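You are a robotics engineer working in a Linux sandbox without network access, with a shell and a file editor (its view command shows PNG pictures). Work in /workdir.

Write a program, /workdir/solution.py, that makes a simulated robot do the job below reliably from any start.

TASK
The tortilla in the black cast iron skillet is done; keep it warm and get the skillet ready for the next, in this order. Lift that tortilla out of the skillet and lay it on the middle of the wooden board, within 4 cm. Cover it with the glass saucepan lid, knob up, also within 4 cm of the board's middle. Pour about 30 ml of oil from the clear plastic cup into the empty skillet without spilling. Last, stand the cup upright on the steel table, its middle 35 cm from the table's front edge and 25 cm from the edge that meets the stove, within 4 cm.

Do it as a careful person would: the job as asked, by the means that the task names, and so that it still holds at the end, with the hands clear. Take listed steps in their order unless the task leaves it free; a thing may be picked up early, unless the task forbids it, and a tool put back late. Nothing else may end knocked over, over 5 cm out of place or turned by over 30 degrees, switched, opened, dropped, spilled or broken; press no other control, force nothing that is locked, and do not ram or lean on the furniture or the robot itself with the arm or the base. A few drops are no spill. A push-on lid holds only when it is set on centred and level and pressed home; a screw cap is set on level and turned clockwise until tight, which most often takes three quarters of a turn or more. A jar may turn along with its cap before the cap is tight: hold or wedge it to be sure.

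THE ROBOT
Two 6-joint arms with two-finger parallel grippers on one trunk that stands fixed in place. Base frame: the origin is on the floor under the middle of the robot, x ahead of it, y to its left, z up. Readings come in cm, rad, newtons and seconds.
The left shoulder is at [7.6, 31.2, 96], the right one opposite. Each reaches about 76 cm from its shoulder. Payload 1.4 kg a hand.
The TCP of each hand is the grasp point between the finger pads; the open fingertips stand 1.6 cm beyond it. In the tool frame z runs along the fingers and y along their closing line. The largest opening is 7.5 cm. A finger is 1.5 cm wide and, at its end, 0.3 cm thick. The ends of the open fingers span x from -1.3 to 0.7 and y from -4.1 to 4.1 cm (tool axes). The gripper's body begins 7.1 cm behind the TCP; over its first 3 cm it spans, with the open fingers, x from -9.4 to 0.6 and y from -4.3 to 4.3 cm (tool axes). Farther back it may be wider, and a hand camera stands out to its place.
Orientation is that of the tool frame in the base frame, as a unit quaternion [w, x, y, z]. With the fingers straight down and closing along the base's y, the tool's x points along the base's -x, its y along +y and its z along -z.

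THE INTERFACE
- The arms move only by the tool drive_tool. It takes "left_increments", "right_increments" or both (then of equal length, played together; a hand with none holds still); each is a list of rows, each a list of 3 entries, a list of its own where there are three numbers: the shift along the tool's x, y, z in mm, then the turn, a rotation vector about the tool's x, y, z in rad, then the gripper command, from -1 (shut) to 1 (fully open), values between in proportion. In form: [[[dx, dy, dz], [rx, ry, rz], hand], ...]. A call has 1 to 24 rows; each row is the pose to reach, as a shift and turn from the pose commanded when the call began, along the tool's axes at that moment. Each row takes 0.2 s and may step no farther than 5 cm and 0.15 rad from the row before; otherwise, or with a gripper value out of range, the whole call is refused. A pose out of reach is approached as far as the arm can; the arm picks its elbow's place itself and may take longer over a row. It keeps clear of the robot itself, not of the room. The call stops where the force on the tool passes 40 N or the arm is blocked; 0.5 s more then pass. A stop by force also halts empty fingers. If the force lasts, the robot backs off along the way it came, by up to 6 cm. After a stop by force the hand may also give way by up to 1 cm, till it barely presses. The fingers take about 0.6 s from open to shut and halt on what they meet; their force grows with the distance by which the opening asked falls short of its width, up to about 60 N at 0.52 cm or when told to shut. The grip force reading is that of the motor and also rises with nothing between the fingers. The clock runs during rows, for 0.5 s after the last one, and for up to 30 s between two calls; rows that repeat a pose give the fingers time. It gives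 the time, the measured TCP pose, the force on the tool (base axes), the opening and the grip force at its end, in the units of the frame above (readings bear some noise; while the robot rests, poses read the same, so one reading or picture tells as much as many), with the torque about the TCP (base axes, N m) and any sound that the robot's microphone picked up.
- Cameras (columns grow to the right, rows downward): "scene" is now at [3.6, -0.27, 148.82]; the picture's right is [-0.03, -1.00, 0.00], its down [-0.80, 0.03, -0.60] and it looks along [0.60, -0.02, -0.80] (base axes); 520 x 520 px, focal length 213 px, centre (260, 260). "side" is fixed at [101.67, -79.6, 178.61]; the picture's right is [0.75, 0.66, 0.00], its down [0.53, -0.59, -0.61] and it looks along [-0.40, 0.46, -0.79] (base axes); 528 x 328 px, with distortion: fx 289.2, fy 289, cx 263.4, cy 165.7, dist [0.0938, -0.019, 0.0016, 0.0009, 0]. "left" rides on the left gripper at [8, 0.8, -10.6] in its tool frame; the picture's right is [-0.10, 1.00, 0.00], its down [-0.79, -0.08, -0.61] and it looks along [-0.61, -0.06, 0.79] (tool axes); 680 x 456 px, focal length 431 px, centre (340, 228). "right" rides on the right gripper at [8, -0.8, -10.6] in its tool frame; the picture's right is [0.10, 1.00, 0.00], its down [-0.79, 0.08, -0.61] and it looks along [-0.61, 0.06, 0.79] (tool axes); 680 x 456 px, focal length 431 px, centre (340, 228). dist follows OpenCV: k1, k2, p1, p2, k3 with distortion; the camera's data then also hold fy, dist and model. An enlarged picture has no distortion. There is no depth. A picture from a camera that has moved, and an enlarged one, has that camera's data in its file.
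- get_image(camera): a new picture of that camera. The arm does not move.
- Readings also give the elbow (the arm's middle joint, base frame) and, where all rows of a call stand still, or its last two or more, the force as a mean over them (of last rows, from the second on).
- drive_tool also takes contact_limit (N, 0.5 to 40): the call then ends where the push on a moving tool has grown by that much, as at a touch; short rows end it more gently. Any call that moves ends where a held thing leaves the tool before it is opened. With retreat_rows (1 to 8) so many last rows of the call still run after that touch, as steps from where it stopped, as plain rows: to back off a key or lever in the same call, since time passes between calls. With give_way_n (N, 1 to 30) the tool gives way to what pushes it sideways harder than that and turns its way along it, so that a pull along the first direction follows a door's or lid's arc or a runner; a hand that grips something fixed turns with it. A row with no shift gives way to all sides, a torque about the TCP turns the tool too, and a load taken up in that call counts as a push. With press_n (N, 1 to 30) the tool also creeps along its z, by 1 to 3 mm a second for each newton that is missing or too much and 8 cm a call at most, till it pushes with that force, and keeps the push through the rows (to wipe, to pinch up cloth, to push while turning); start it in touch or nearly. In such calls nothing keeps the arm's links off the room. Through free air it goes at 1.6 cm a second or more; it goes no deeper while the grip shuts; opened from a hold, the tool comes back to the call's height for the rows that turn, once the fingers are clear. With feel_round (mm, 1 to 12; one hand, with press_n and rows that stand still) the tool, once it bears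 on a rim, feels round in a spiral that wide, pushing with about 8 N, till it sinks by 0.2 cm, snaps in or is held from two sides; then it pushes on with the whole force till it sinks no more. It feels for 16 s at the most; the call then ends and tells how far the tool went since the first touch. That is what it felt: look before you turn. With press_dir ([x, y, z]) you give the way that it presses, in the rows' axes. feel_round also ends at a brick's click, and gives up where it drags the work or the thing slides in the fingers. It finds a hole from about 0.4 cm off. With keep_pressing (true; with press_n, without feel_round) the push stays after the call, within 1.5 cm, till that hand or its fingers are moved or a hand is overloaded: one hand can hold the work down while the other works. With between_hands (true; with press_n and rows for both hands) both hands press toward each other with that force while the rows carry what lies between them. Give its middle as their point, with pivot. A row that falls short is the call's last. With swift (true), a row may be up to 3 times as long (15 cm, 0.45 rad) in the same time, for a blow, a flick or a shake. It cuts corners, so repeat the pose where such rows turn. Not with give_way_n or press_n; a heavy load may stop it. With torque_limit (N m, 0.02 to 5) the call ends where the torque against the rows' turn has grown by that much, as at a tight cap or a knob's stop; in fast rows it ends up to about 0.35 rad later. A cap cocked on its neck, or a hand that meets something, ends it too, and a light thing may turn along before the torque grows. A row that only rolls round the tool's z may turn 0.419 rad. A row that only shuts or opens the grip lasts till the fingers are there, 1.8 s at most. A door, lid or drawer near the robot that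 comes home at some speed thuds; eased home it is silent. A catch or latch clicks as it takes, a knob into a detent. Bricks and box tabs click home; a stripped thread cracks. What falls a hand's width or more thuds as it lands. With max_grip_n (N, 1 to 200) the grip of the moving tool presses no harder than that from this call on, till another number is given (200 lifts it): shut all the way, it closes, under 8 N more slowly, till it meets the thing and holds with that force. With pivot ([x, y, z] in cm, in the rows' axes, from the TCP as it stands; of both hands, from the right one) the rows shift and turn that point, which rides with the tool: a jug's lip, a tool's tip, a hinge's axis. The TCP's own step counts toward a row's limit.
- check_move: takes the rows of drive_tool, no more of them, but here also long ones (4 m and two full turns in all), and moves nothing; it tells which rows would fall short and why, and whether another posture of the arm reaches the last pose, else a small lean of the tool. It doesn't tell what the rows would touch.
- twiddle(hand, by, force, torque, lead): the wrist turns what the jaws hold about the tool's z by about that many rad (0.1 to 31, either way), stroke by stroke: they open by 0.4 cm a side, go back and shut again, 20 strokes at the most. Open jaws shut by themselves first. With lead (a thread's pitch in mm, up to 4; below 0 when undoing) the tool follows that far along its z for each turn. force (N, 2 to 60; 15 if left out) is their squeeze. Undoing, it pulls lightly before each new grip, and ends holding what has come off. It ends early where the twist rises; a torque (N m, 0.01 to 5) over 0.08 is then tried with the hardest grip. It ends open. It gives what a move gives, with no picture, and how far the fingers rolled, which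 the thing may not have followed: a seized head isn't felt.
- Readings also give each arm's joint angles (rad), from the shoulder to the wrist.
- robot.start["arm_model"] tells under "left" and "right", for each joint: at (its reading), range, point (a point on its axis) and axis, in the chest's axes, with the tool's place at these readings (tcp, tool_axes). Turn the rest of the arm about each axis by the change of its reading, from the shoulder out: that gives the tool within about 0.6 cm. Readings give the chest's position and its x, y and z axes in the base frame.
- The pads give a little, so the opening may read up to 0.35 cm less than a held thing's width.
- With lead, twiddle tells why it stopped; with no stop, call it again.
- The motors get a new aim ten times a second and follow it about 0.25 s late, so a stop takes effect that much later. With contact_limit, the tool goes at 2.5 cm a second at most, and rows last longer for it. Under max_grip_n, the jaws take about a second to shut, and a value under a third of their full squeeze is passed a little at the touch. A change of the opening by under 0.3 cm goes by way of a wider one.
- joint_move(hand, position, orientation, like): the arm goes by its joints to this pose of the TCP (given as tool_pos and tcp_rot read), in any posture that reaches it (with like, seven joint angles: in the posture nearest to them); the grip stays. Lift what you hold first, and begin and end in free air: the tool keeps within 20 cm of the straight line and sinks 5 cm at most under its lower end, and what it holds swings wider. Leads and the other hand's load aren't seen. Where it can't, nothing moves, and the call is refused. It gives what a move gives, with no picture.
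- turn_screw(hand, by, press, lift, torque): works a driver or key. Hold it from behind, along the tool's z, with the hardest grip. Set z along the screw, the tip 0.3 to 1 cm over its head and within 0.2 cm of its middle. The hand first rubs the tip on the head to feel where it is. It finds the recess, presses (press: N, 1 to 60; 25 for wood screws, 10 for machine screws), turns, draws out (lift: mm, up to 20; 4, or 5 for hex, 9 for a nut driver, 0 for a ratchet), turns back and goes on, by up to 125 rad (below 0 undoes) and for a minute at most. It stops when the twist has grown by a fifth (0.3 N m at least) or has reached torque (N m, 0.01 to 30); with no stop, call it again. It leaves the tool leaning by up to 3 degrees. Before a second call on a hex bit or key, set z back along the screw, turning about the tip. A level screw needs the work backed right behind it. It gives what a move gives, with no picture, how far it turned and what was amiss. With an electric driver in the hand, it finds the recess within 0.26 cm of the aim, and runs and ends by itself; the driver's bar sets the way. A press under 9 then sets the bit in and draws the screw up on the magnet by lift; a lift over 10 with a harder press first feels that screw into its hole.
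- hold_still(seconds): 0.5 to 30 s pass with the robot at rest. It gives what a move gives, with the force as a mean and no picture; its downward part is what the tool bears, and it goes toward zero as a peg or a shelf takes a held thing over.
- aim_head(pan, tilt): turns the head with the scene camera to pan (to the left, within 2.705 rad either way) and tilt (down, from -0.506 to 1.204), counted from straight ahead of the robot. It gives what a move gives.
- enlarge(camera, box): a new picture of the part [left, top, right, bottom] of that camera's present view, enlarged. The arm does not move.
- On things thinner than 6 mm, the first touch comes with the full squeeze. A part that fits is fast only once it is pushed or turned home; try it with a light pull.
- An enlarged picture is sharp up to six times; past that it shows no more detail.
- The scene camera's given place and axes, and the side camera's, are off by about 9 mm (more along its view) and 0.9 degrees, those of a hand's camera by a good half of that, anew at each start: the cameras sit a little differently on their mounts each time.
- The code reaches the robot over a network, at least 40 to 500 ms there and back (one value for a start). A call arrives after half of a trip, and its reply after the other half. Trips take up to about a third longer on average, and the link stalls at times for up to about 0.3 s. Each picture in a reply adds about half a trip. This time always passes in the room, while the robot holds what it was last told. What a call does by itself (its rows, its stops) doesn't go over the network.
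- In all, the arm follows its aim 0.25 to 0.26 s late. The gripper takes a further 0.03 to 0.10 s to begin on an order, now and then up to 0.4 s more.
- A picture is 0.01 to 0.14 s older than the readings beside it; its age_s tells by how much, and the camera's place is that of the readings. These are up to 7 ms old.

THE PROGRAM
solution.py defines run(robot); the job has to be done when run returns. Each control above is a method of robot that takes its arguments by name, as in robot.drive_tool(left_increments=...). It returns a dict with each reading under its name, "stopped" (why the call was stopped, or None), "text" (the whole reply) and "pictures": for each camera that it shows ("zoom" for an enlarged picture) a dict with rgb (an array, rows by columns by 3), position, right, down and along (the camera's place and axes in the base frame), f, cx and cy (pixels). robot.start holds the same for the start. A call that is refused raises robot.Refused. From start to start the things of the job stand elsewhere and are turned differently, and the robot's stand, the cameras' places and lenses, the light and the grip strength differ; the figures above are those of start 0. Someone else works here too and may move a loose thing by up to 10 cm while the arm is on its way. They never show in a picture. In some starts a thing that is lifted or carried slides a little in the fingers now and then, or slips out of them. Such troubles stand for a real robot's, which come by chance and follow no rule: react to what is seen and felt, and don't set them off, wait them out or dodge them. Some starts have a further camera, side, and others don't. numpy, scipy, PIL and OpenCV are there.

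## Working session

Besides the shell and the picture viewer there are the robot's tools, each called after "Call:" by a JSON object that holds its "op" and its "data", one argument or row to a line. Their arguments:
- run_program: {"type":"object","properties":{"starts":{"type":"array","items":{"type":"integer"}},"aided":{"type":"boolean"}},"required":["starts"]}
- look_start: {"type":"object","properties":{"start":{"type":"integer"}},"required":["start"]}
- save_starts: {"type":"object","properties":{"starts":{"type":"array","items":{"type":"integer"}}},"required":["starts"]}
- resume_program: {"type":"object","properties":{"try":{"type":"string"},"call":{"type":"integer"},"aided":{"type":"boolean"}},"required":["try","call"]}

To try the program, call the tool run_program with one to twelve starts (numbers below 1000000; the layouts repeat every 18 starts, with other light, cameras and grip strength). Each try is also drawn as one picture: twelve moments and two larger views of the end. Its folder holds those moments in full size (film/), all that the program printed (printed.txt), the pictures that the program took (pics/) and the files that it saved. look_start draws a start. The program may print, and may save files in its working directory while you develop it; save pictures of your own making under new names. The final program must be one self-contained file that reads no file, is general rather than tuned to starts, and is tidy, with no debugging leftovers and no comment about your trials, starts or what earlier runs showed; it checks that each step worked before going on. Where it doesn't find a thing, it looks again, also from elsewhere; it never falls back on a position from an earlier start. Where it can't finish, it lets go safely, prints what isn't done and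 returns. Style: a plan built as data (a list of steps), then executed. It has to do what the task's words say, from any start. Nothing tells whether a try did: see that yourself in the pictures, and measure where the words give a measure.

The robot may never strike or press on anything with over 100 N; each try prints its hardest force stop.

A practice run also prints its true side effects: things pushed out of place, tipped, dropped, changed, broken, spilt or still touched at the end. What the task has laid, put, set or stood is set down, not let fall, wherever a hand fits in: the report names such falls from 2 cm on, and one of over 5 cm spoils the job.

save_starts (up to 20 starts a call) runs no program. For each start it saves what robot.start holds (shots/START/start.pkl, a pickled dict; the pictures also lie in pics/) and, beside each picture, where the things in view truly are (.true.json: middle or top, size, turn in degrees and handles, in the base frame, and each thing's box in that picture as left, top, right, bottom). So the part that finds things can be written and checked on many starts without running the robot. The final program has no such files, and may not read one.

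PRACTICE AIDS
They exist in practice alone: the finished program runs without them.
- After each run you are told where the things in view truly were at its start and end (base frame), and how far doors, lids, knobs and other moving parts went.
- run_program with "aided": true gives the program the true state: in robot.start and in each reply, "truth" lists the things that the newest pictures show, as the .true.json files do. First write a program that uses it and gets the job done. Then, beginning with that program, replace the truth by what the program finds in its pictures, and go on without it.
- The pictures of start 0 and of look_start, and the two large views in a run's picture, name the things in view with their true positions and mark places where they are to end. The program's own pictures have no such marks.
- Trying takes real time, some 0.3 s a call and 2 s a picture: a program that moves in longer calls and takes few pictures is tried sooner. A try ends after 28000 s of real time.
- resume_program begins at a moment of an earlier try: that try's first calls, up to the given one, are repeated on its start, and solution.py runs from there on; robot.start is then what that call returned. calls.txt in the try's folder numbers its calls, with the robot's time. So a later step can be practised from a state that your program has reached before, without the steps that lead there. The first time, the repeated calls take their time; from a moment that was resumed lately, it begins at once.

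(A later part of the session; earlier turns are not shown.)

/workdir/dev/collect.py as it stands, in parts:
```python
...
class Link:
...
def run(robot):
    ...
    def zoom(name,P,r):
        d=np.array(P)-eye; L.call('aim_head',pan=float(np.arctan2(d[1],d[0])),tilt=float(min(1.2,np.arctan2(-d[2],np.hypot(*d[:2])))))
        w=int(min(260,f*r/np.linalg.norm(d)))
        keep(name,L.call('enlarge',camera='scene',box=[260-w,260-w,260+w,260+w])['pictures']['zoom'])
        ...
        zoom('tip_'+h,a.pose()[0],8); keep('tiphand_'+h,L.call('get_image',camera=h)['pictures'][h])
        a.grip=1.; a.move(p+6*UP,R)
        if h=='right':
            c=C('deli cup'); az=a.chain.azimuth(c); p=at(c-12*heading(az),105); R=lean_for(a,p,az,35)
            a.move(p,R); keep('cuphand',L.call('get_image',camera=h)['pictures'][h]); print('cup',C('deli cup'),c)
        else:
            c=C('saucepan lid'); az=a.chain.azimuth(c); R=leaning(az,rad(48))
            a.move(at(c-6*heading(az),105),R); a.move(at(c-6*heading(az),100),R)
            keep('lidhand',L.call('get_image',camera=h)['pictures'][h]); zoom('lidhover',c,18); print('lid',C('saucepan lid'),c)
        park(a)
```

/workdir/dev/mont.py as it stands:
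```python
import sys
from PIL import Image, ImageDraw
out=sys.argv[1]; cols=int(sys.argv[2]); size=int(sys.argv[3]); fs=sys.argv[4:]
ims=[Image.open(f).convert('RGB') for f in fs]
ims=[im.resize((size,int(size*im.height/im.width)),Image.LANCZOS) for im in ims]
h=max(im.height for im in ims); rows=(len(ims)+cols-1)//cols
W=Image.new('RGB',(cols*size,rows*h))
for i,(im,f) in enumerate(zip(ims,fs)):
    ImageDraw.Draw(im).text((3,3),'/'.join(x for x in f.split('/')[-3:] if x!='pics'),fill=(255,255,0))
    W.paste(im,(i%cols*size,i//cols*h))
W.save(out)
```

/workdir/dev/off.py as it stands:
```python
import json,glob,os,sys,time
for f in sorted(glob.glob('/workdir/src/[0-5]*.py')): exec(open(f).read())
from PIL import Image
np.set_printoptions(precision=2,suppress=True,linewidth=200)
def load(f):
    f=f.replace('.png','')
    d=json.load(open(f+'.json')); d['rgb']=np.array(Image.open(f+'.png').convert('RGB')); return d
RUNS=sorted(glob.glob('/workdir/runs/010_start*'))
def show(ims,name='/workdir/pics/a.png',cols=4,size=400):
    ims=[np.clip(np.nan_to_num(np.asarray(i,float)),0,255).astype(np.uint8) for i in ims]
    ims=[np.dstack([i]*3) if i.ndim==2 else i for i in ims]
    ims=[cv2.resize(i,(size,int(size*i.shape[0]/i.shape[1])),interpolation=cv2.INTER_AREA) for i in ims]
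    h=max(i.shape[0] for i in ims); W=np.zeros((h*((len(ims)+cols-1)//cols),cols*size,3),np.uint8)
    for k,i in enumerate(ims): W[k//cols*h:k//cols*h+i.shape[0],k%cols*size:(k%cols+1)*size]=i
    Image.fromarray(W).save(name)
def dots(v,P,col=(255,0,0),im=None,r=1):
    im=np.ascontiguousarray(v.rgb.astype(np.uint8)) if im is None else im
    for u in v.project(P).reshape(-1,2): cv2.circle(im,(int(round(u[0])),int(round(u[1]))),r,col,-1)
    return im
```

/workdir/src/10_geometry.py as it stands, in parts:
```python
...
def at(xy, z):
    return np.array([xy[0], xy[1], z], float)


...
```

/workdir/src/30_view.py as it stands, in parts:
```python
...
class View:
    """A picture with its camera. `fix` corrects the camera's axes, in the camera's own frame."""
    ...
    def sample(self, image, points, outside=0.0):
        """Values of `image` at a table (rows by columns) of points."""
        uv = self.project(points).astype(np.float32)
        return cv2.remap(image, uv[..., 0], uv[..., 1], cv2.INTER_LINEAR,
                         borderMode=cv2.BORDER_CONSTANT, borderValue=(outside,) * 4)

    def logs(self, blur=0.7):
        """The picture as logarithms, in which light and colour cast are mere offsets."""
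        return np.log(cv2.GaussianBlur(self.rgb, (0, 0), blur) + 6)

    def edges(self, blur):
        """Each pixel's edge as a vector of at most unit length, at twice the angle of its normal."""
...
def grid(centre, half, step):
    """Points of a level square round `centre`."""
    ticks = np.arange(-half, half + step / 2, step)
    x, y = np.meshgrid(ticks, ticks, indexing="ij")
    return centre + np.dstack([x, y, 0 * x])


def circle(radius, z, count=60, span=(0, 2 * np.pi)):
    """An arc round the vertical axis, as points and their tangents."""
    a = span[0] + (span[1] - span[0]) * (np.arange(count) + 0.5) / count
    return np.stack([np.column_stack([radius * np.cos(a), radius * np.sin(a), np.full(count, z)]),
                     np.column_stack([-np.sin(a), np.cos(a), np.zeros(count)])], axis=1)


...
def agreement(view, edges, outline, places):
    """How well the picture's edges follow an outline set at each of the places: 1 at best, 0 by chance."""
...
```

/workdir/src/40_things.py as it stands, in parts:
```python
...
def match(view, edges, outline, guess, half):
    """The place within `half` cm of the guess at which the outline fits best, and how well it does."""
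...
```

View /workdir/pics/a.png

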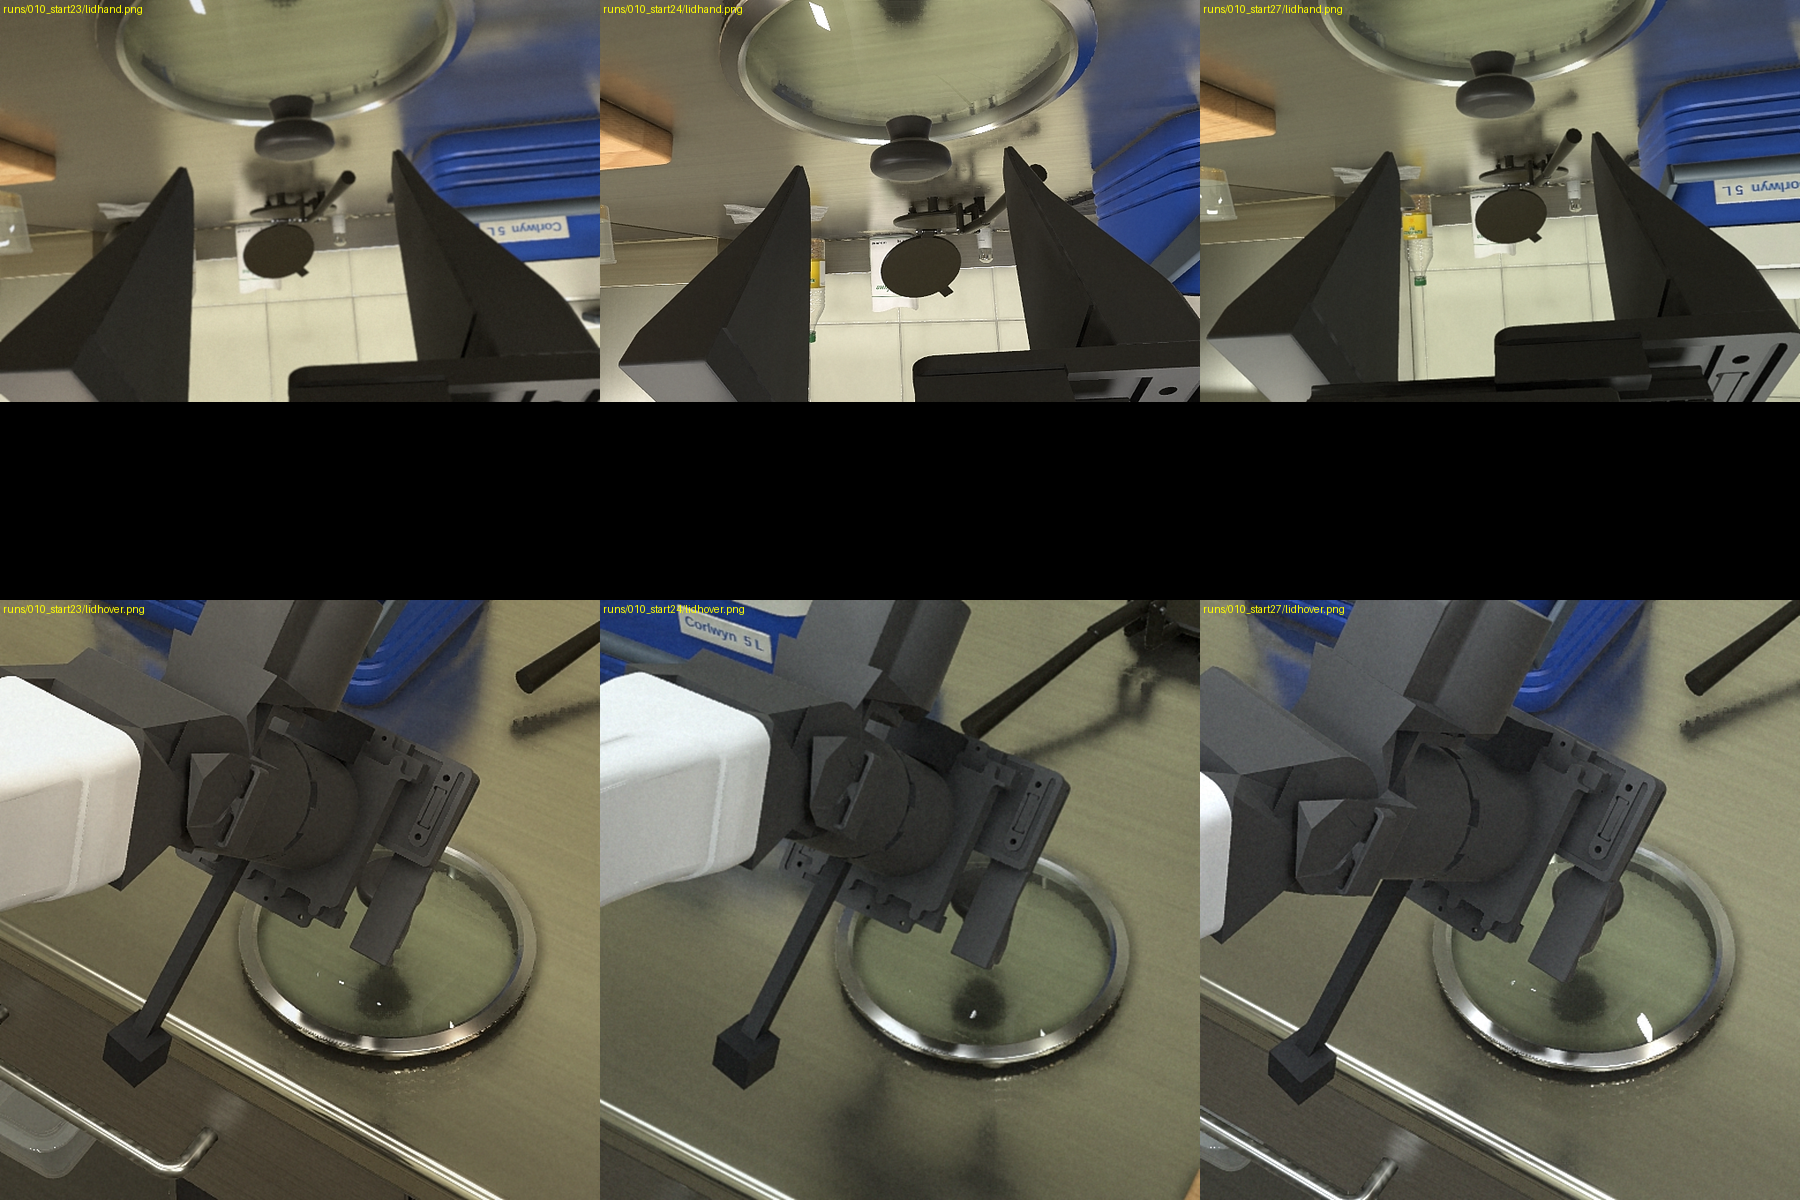

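```bash
cd /workdir && cat runs/007_start0/printed.txt | head -60; sed -n 1,200p runs/005_start0/printed.txt | head -60; ls runs/007_start0 runs/007_start0/pics | head -60
```

```text
t=66.8 right cmd [ 61.33  -4.2  107.64] at [ 61.41  -4.24 106.23] dR [-0.67  1.78  0.38] F [1.3, 0.0, -1.8] gap 0.38 60.5
t=71.6 right cmd [ 59.37 -31.9  107.  ] at [ 59.27 -31.55 106.26] dR [0.51 1.36 0.71] F [5.1, 1.2, 1.0] gap 0.38 60.3
  CUP [57.9, -36.6, 102.9] 2 [98.8, 107.0] {}
t=76.8 right cmd [ 58.84 -34.02 107.12] at [ 58.73 -33.96 106.35] dR [0.27 1.73 0.05] F [4.6, 0.7, 0.7] gap 0.38 60.5
  CUP [58.2, -35.3, 100.5] 42 [93.3, 107.8] {}
t=79.4 right cmd [ 58.78 -34.25 106.99] at [ 58.63 -34.13 106.2 ] dR [ 0.09  1.39 -0.07] F [4.6, -0.9, 0.2] gap 0.38 60.0
  CUP [58.2, -35.3, 100.3] 44 [93.0, 107.6] {}
[]
t=82.4 right cmd [ 58.72 -34.49 107.29] at [ 58.63 -34.46 106.54] dR [ 0.49  1.36 -0.24] F [4.6, -0.8, 0.8] gap 0.38 60.3
  CUP [58.3, -35.3, 100.6] 47 [93.2, 108.0] {}
[]
t=85.0 right cmd [ 58.66 -34.74 107.58] at [ 58.48 -34.69 106.71] dR [0.27 1.77 0.19] F [1.2, 0.2, -1.3] gap 0.38 59.7
  CUP [58.1, -35.4, 100.7] 48 [93.3, 108.2] {}
[]
t=87.6 right cmd [ 58.6  -35.   107.86] at [ 58.45 -35.   107.1 ] dR [ 0.33  1.81 -0.04] F [0.8, 1.1, -0.3] gap 0.38 59.7
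  CUP [58.1, -35.4, 101.1] 50 [93.6, 108.6] {}
[]
t=90.2 right cmd [ 58.53 -35.28 108.13] at [ 58.55 -35.3  107.52] dR [ 0.12  1.25 -0.18] F [5.3, -1.4, 0.4] gap 0.38 60.2
  CUP [58.4, -35.5, 101.5] 52 [94.1, 109.0] {}
[]
t=92.8 right cmd [ 58.46 -35.56 108.39] at [ 58.42 -35.61 107.67] dR [ 0.53  1.24 -0.08] F [4.3, -1.8, 1.3] gap 0.38 59.5
  CUP [58.3, -35.6, 101.7] 55 [94.2, 109.1] {}
[]
t=95.9 right cmd [ 58.39 -35.84 108.64] at [ 58.34 -35.8  108.01] dR [0.51 1.23 0.13] F [3.4, -1.2, 0.0] gap 0.38 60.0
  CUP [58.3, -35.6, 102.0] 57 [94.5, 109.5] {}
[]
t=98.5 right cmd [ 58.31 -36.14 108.88] at [ 58.4  -36.18 108.46] dR [ 0.32  0.78 -0.18] F [3.8, -1.4, 1.1] gap 0.38 59.5
  CUP [58.4, -35.7, 102.5] 58 [95.1, 109.9] {}
[]
t=103.5 right cmd [ 59.37 -31.9  107.  ] at [ 59.09 -31.87 107.36] dR [ 1.25 -0.34  0.04] F [-9.8, -2.2, -5.0] gap 0.38 60.1
  CUP [57.7, -37.1, 103.9] 3 [99.7, 108.0] {}
t=106.8 right cmd [ 59.37 -16.9  107.  ] at [ 59.23 -17.   107.53] dR [ 0.63 -0.23  0.49] F [-6.7, -4.2, -4.2] gap 0.35 59.6
  CUP [57.9, -21.9, 103.9] 3 [99.8, 108.1] {}
{'tortilla': {'name': 'tortilla', 'centre': [44.7, -8.5, 92.5], 'corners': [[49.8, -3.7, 92.3], [40.5, -2.8, 92.3], [39.2, -12.4, 93.5], [49.5, -13.7, 92.3]], 'top_z': 93.5, 'own_corners': [[51.4, -10.6, 92.3], [46.7, -1.9, 92.3], [38.0, -6.6, 92.3], [42.5, -15.0, 92.5]], 'lies_open': 1.0}, 'board': {'name': 'board', 'top': [44.0, -8.0, 92.2], 'size': [33.1, 22.5], 'yaw': -90.0}, 'saucepan lid': {'name': 'saucepan lid', 'centre': [44.1, 29.1, 92.9], 'size': [18.0, 18.0, 5.8], 'yaw': 1.0, 'tilt': 0, 'foot_top_z': [90.0, 95.8], 'handles': [[44.1, 29.1, 95.2]]}, 'deli cup': {'name': 'deli cup', 'centre': [57.9, -21.9, 103.9], 'size': [11.6, 11.3, 7.7], 'yaw': -21.0, 'tilt': 3, 'foot_top_z': [99.8, 108.1]}, 'cast iron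 skillet': {'name': 'cast iron skillet', 'centre': [59.0, -48.3, 93.4], 'size': [38.3, 25.7, 6.8], 'yaw': -59.0, 'tilt': 0, 'foot_top_z': [90.0, 96.8]}, 'steel table': {'name': 'steel table', 'top': [70.0, 48.1, 90.0], 'size': [150.0, 76.0], 'yaw': -90.0}, 'wooden board': {'name': 'wooden board', 'centre': [44.0, -8.0, 91.1], 'size': [36.0, 25.0, 2.2], 'yaw': -90.0, 'tilt': 0, 'foot_top_z': [90.0, 92.2]}, 'plastic sheet': {'name': 'plastic sheet', 'centre': [91.1, 0.5, 90.3], 'corners': [[101.3, 3.8, 90.0], [87.4, 10.5, 90.2], [81.2, -2.9, 90.0], [94.7, -9.6, 90.7]], 'top_z': 91.1, 'own_corners': [[101.3, 3.8, 90.0], [87.4, 10.5, 90.2], [81.2, -2.9, 90.0], [94.7, -9.6, 90.7]], 'lies_open': 1.0}, 'right drawer': {'name': 'right drawer', 'centre': [46.9, 0.9, 75.4], 'handles': [[27.4, 0.8, 78.5]], 'moves': 'slides', 'axis': [-1.0, 0.0, 0.0], 'now': 0.0, 'shut_open': [0.0, 38.0]}, 'middle drawer': {'name': 'middle drawer', 'centre': [46.9, 48.2, 75.4], 'handles': [[27.4, 48.1, 78.5]], 'moves': 'slides', 'axis': [-1.0, 0.0, 0.0], 'now': 0.0, 'shut_open': [0.0, 38.0]}, 'cooler handle': {'name': 'cooler handle', 'centre': [60.7, 59.5, 100.0], 'handles': [[57.0, 59.5, 98.5]], 'moves': 'turns', 'axis': [0.0, -1.0, 0.0], 'pivot': [70.5, 59.5, 104.0], 'now': 112.0, 'shut_open': [112.0, 0.0]}, 'offset spatula': {'name': 'offset spatula', 'centre': [42.0, 74.9, 91.4], 'size': [27.4, 2.6, 2.8], 'yaw': -90.0, 'tilt': 6, 'foot_top_z': [88.7, 94.1]}, 'press lever': {'name': 'press lever', 'centre': [75.9, 34.1, 93.9], 'handles': [[70.8, 35.9, 92.9]], 'moves': 'turns', 'axis': [-0.34, -0.94, 0.0], 'pivot': [84.4, 31.0, 95.1], 'now': 183.0, 'shut_open': [0.0, 183.0]}, 'hot plate knob': {'name': 'hot plate knob', 'centre': [48.2, -44.0, 80.0], 'handles': [[47.0, -44.0, 80.0]], 'moves': 'turns',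 'axis': [-1.0, 0.0, 0.0], 'pivot': [49.8, -44.0, 80.0], 'now': 180.0, 'shut_open': [0.0, 180.0]}, 'hot plate lid': {'name': 'hot plate lid', 'centre': [82.2, -68.1, 89.3], 'size': [31.6, 31.6, 1.8], 'yaw': -90.0, 'tilt': 0, 'foot_top_z': [88.4, 90.1]}}
t=25.0 right cmd [ 51.81 -42.33 108.  ] at [ 52.04 -42.27 107.55] dR [ 0.44  0.86 -0.09] F [7.1, -1.1, 3.2] gap 0.32 59.9
  TORT [54.6, -43.3, 106.0] 109.5 0.35 [[57.3, -48.2, 105.4], [59.5, -42.0, 103.3], [49.7, -41.7, 104.0], [50.1, -42.1, 105.4]]
t=29.9 right cmd [ 42.  -9. 108.] at [ 42.4  -11.04 108.3 ] dR [ 0.76 -0.55 -2.83] F [-1.6, -1.4, -0.7] gap 0.32 60.1
  TORT [44.5, -9.6, 106.2] 110.5 0.37 [[49.8, -11.4, 105.2], [46.9, -5.6, 102.8], [39.6, -11.8, 105.0], [40.3, -11.6, 106.3]]
t=33.3 right cmd [42. -9. 97.] at [ 42.53 -10.78  96.68] dR [ 0.13  0.49 -2.89] F [4.8, 1.5, 1.0] gap 0.32 60.1
  TORT [44.4, -9.1, 94.8] 98.9 0.53 [[49.9, -10.8, 93.2], [46.1, -4.1, 92.3], [39.5, -11.3, 93.5], [40.5, -11.5, 94.7]]
t=35.2 right cmd [42. -9. 94.] at [ 42.76 -10.67  94.32] dR [ 0.95 -0.73 -2.93] F [3.5, 2.0, 3.3] gap 0.32 60.0
  TORT [44.7, -9.0, 93.2] 96.5 0.67 [[50.4, -11.4, 92.3], [46.6, -3.4, 92.3], [39.2, -10.0, 92.3], [41.1, -11.7, 92.5]]
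t=37.6 right cmd [42. -9. 94.] at [ 42.74 -10.67  94.31] dR [ 0.87 -0.66 -2.57] F [0.9, -0.2, 0.0] gap 7.49 0.0
  TORT [44.7, -8.5, 92.5] 93.5 1.0 [[51.4, -10.6, 92.3], [46.7, -1.9, 92.3], [38.0, -6.6, 92.3], [42.5, -15.0, 92.5]]
t=41.1 right cmd [ 40. -10. 104.] at [ 40.67 -11.67 103.47] dR [ 0.27  0.02 -2.29] F [0.7, -0.4, -1.7] gap 7.49 0.0
  TORT [44.7, -8.5, 92.5] 93.5 1.0 [[51.4, -10.6, 92.3], [46.7, -1.9, 92.3], [38.0, -6.6, 92.3], [42.5, -15.0, 92.5]]
t=44.1 right cmd [ 30. -35. 104.] at [ 29.81 -36.44 103.63] dR [ 0.27 -0.7  -2.55] F [2.3, -0.1, 1.3] gap 7.49 0.1
  TORT [44.7, -8.5, 92.5] 93.5 1.0 [[51.4, -10.6, 92.3], [46.7, -1.9, 92.3], [38.0, -6.6, 92.3], [42.5, -15.0, 92.5]]
runs/007_start0:
calls.txt
film
film.png
pics
printed.txt
solution.py

runs/007_start0/pics:
059_scene.json
059_scene.png
063_zoom.json
063_zoom.png
066_zoom.json
066_zoom.png
068_zoom.json
068_zoom.png
069_right.json
069_right.png
072_zoom.json
072_zoom.png
074_zoom.json
074_zoom.png
077_zoom.json
077_zoom.png
079_zoom.json
079_zoom.png
082_zoom.json
082_zoom.png
083_right.json
083_right.png
085_zoom.json
085_zoom.png
088_zoom.json
088_zoom.png
090_zoom.json
090_zoom.png
093_zoom.json
093_zoom.png
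```

```bash
cd /workdir && python3 dev/mont.py pics/a.png 4 450 $(ls runs/007_start0/pics/*zoom.png | tail -10) runs/008_start0/pics/11[25]*zoom.png
```

```text
(no output)
```

View /workdir/pics/a.png

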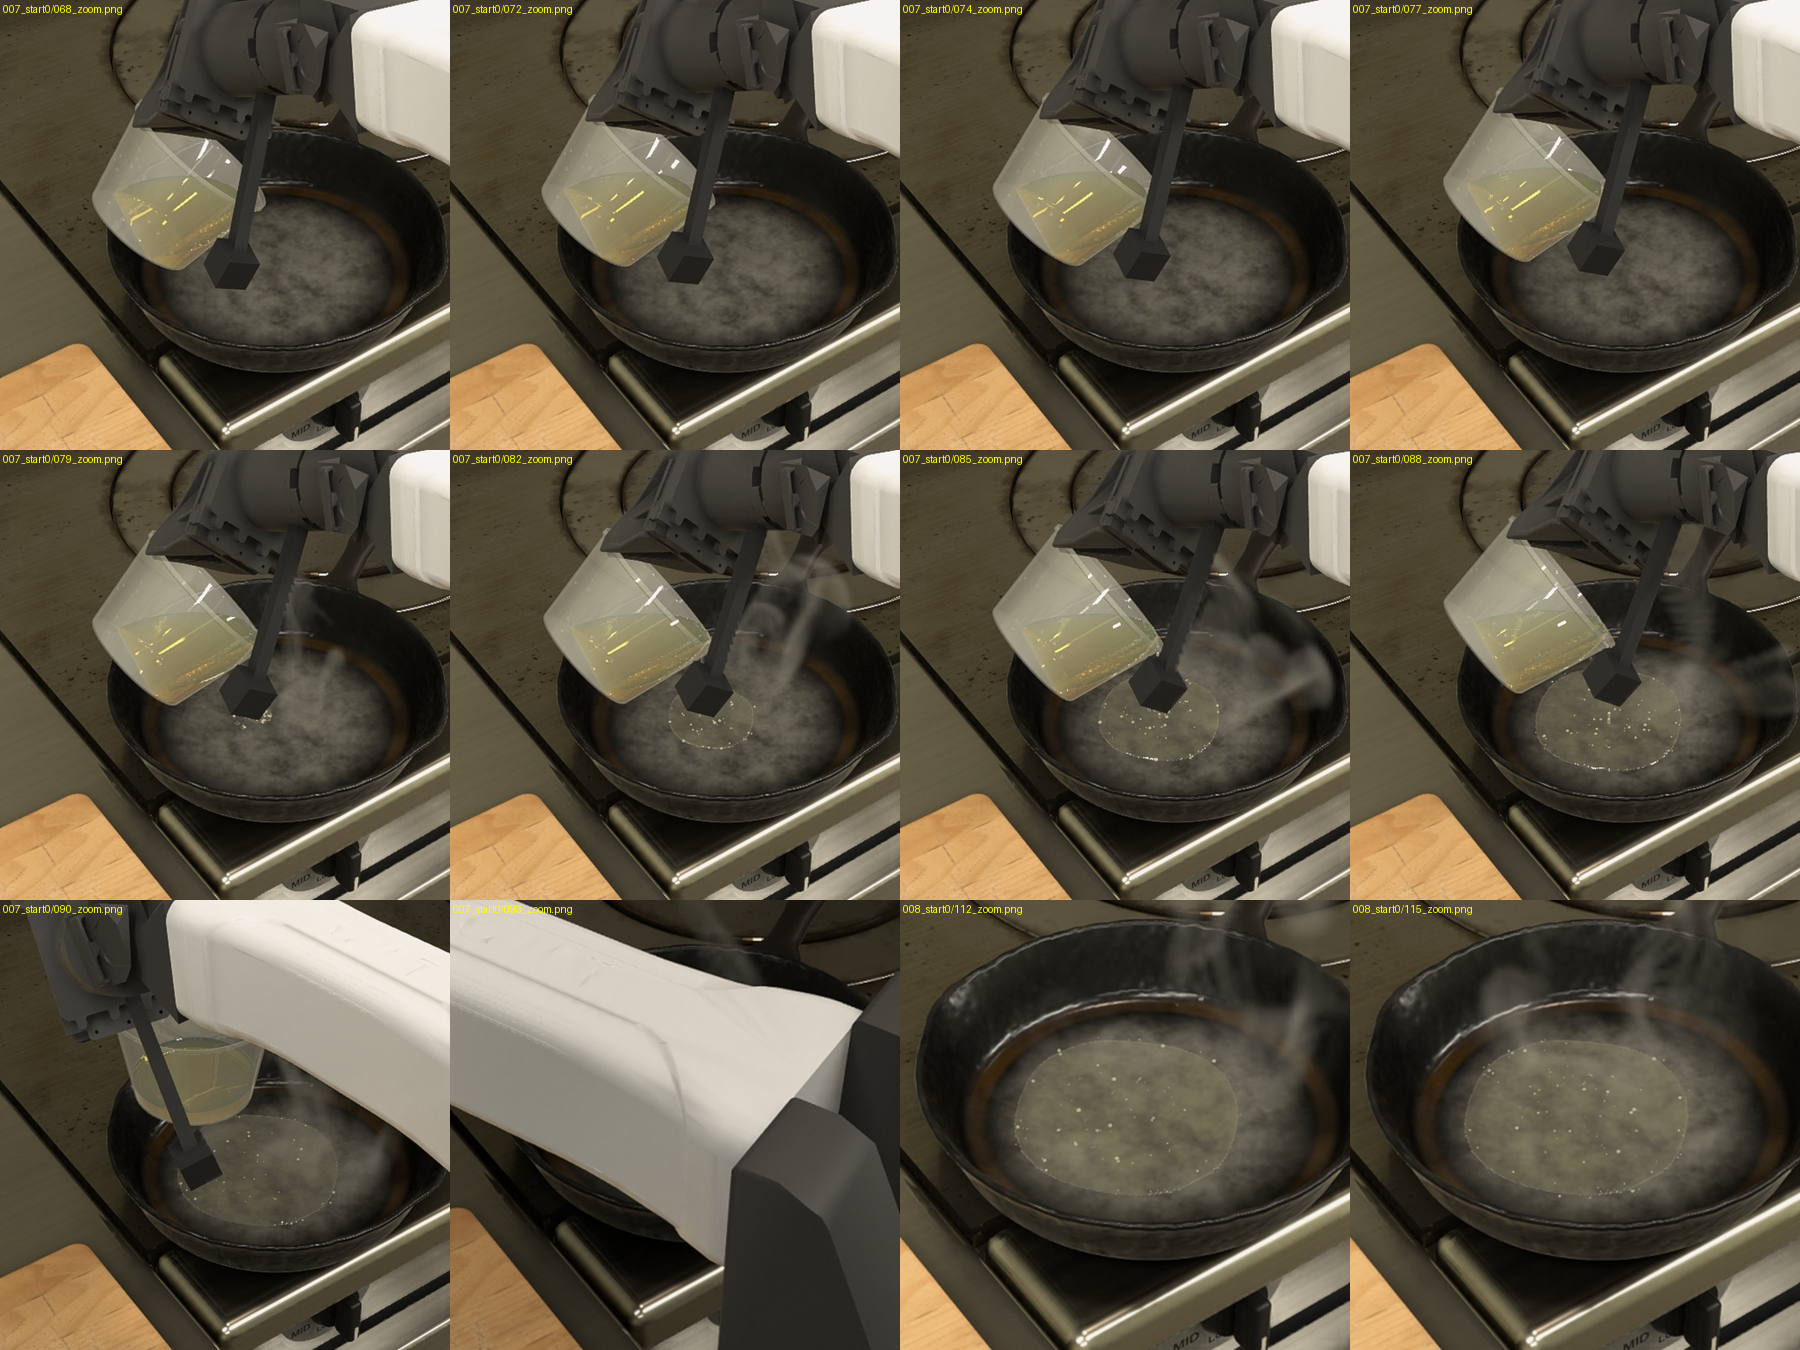

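```bash
cd /workdir && cat > dev/t6.py <<'EOF'
exec(open('/workdir/dev/off.py').read())
fs=sorted(glob.glob('/workdir/runs/007_start0/pics/*zoom.png'))
P=grid(np.array([56,-42.5,90.7]),11,0.1)
def ch(v):
    L=v.logs(1.5); return v.sample(np.dstack([(L[...,0]+L[...,1])/2-L[...,2],L.mean(2)]),P)
ref=ch(View(load(fs[1]))); ims=[]
for f in fs[5:11]:
    c=ch(View(load(f))); d=c-ref
    ims+= [128+d[::-1,::-1,0]*600,128+d[::-1,::-1,1]*300]
show(ims,cols=4)
EOF
python3 dev/t6.py
```

```text
(no output)
```

View /workdir/pics/a.png

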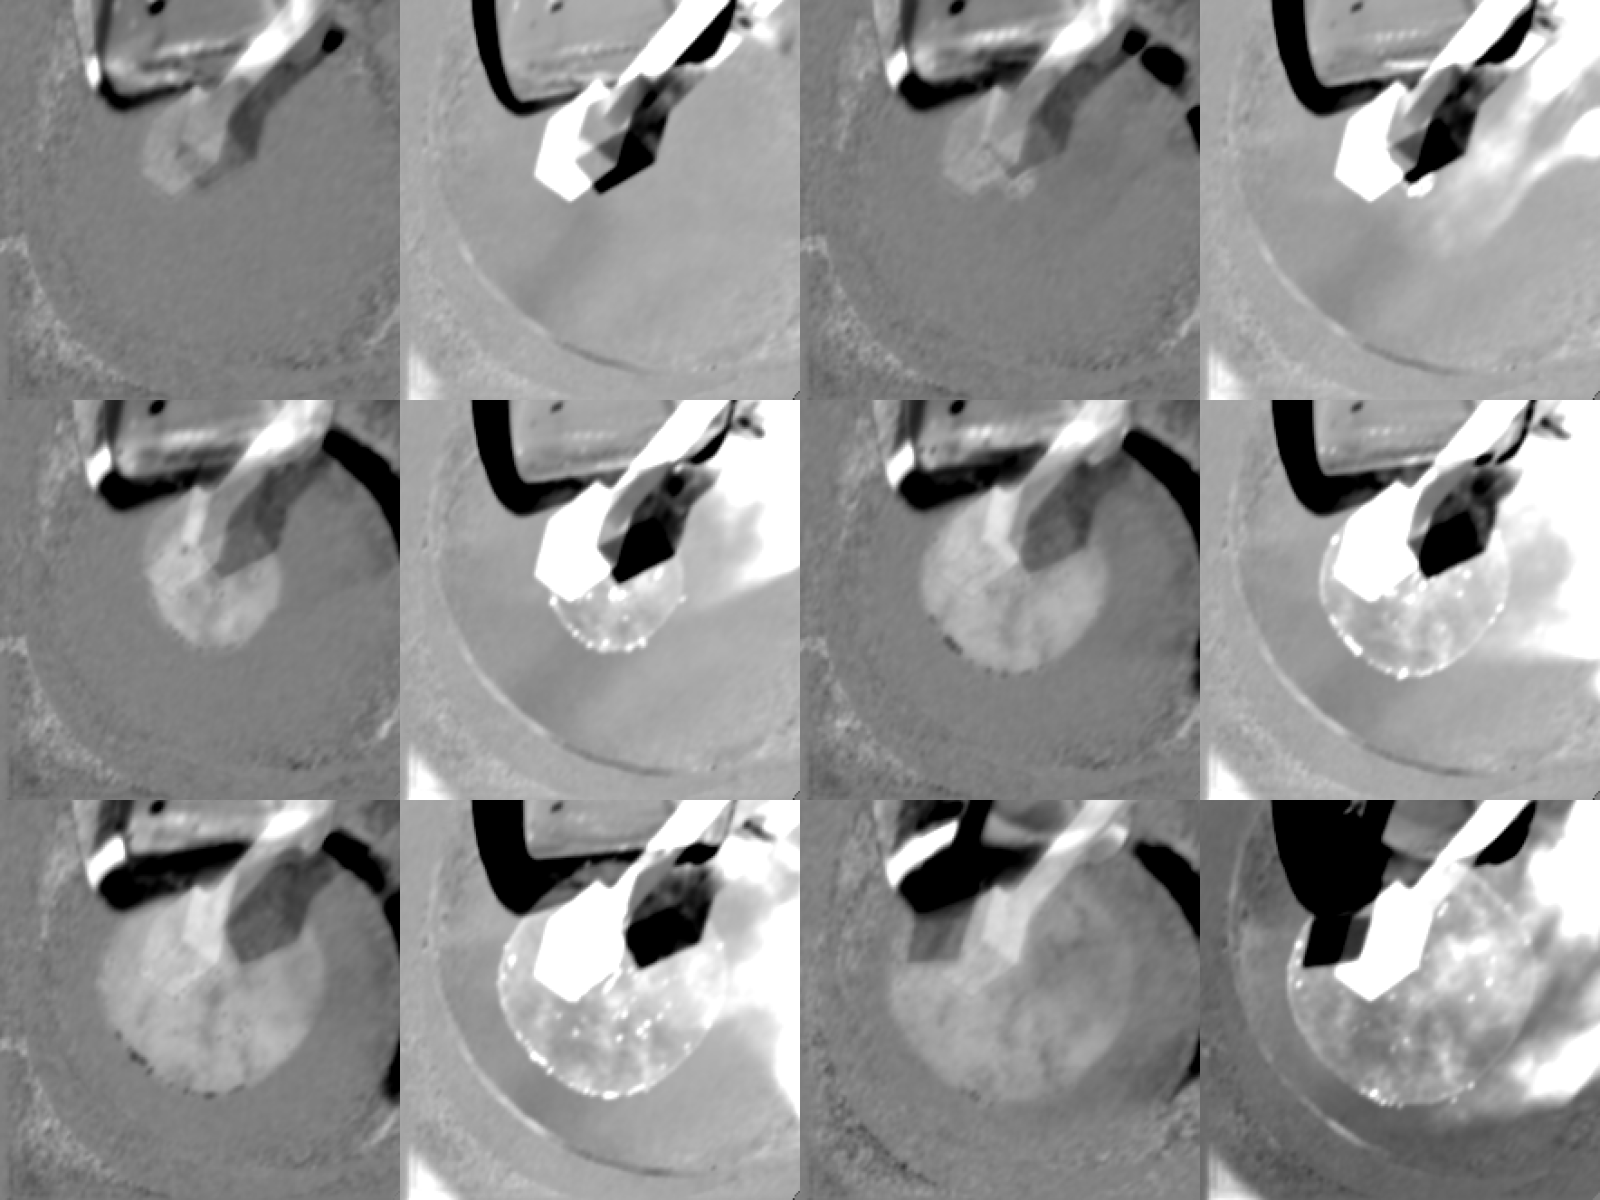

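```bash
cd /workdir && cat > dev/t7.py <<'EOF'
exec(open('/workdir/dev/off.py').read())
PARTS={'lid':[circle(9,1.0),circle(2.17,5.2,30)],'cup':[circle(5.8,7.6),circle(4.6,1.8,30)],'skillet':[circle(12.9,4.7,100),circle(10.9,0.5,30)],'tortilla':[circle(7,0.6)]}
for n,parts in PARTS.items():
  o=np.concatenate(parts)
  for pic,tn in (('pan','tortilla'),('lid','saucepan lid'),('lidhover','saucepan lid'),('cup','deli cup'),('board','wooden board'),('mid',None)):
    out=[]
    for r in RUNS:
        d=load(r+'/'+pic); v=View(d); E=v.edges(1.5)
        g=at(d['T'][tn]['centre'],90) if tn else at(np.array(d['T']['wooden board']['centre'])+[50,10,0],90)
        c,s=match(v,E,o,g,10 if tn else 16)
        out.append('%.2f/%.2f'%(s,min(agreement(v,E,p,c[None])[0] for p in parts)))
    print(n,pic,*out)
EOF
python3 dev/t7.py
```

```text
lid pan 0.55/0.20 0.60/0.25 0.57/0.25 0.57/0.12 0.53/0.24 0.60/0.33 0.57/0.22 0.51/0.28
lid lid 0.84/0.82 0.84/0.81 0.82/0.72 0.77/0.72 0.74/0.66 0.80/0.80 0.80/0.76 0.84/0.78
lid lidhover 0.34/0.02 0.43/0.25 0.43/0.21 0.45/0.15 0.43/0.11 0.53/0.49 0.36/0.12 0.37/0.16
lid cup 0.25/0.23 0.21/0.14 0.22/0.03 0.27/0.22 0.23/0.11 0.25/0.22 0.27/0.22 0.21/0.10
lid board 0.21/0.09 0.22/0.06 0.21/0.02 0.21/0.01 0.22/0.04 0.21/-0.06 0.20/-0.01 0.20/0.02
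lid mid 0.46/0.35 0.46/0.32 0.43/0.43 0.47/0.41 0.43/0.32 0.48/0.42 0.51/0.45 0.44/0.41
cup pan 0.41/0.05 0.41/0.21 0.39/0.19 0.38/0.10 0.37/0.12 0.39/0.15 0.36/0.23 0.43/0.22
cup lid 0.44/0.27 0.40/0.21 0.42/0.21 0.46/0.23 0.40/0.22 0.40/0.20 0.42/0.25 0.36/0.16
cup lidhover 0.31/0.11 0.40/0.18 0.34/0.21 0.40/0.29 0.34/0.18 0.37/0.13 0.41/0.24 0.39/0.22
cup cup 0.80/0.56 0.82/0.70 0.84/0.84 0.71/0.43 0.78/0.67 0.79/0.68 0.76/0.68 0.76/0.75
cup board 0.28/0.16 0.24/0.08 0.20/0.11 0.24/0.07 0.24/0.09 0.18/0.04 0.24/0.11 0.22/0.06
cup mid 0.42/0.15 0.40/0.36 0.39/0.19 0.39/0.19 0.42/0.16 0.42/0.10 0.40/0.16 0.38/0.20
skillet pan 0.74/0.56 0.75/0.71 0.72/0.67 0.69/0.50 0.68/0.67 0.71/0.66 0.69/0.56 0.71/0.68
skillet lid 0.31/0.29 0.28/0.22 0.30/0.21 0.23/0.15 0.27/0.12 0.26/0.23 0.29/0.22 0.24/0.19
skillet lidhover 0.22/-0.07 0.30/0.25 0.23/0.20 0.21/0.15 0.21/0.17 0.23/0.06 0.30/0.10 0.23/0.18
skillet cup 0.17/0.09 0.16/0.06 0.15/0.09 0.15/0.06 0.14/-0.03 0.13/0.06 0.16/0.08 0.18/0.12
skillet board 0.31/0.15 0.34/0.25 0.32/0.15 0.31/0.12 0.31/0.18 0.27/0.16 0.30/0.16 0.31/0.18
skillet mid 0.34/0.21 0.34/0.20 0.32/0.22 0.29/0.19 0.28/0.18 0.35/0.23 0.27/0.13 0.29/0.06
tortilla pan 0.98/0.98 0.98/0.98 0.98/0.98 0.98/0.98 0.94/0.94 0.96/0.96 0.87/0.87 0.98/0.98
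tortilla lid 0.78/0.77 0.68/0.65 0.65/0.62 0.69/0.69 0.60/0.58 0.60/0.58 0.58/0.54 0.60/0.60
tortilla lidhover 0.46/0.45 0.57/0.57 0.56/0.55 0.58/0.57 0.47/0.45 0.56/0.54 0.58/0.57 0.47/0.46
tortilla cup 0.43/0.38 0.45/0.42 0.44/0.43 0.46/0.44 0.52/0.50 0.42/0.41 0.34/0.28 0.43/0.39
tortilla board 0.21/0.19 0.28/0.24 0.28/0.23 0.22/0.15 0.22/0.19 0.22/0.22 0.21/0.17 0.20/0.18
tortilla mid 0.51/0.50 0.51/0.51 0.61/0.61 0.49/0.49 0.48/0.47 0.50/0.50 0.49/0.49 0.46/0.45
```

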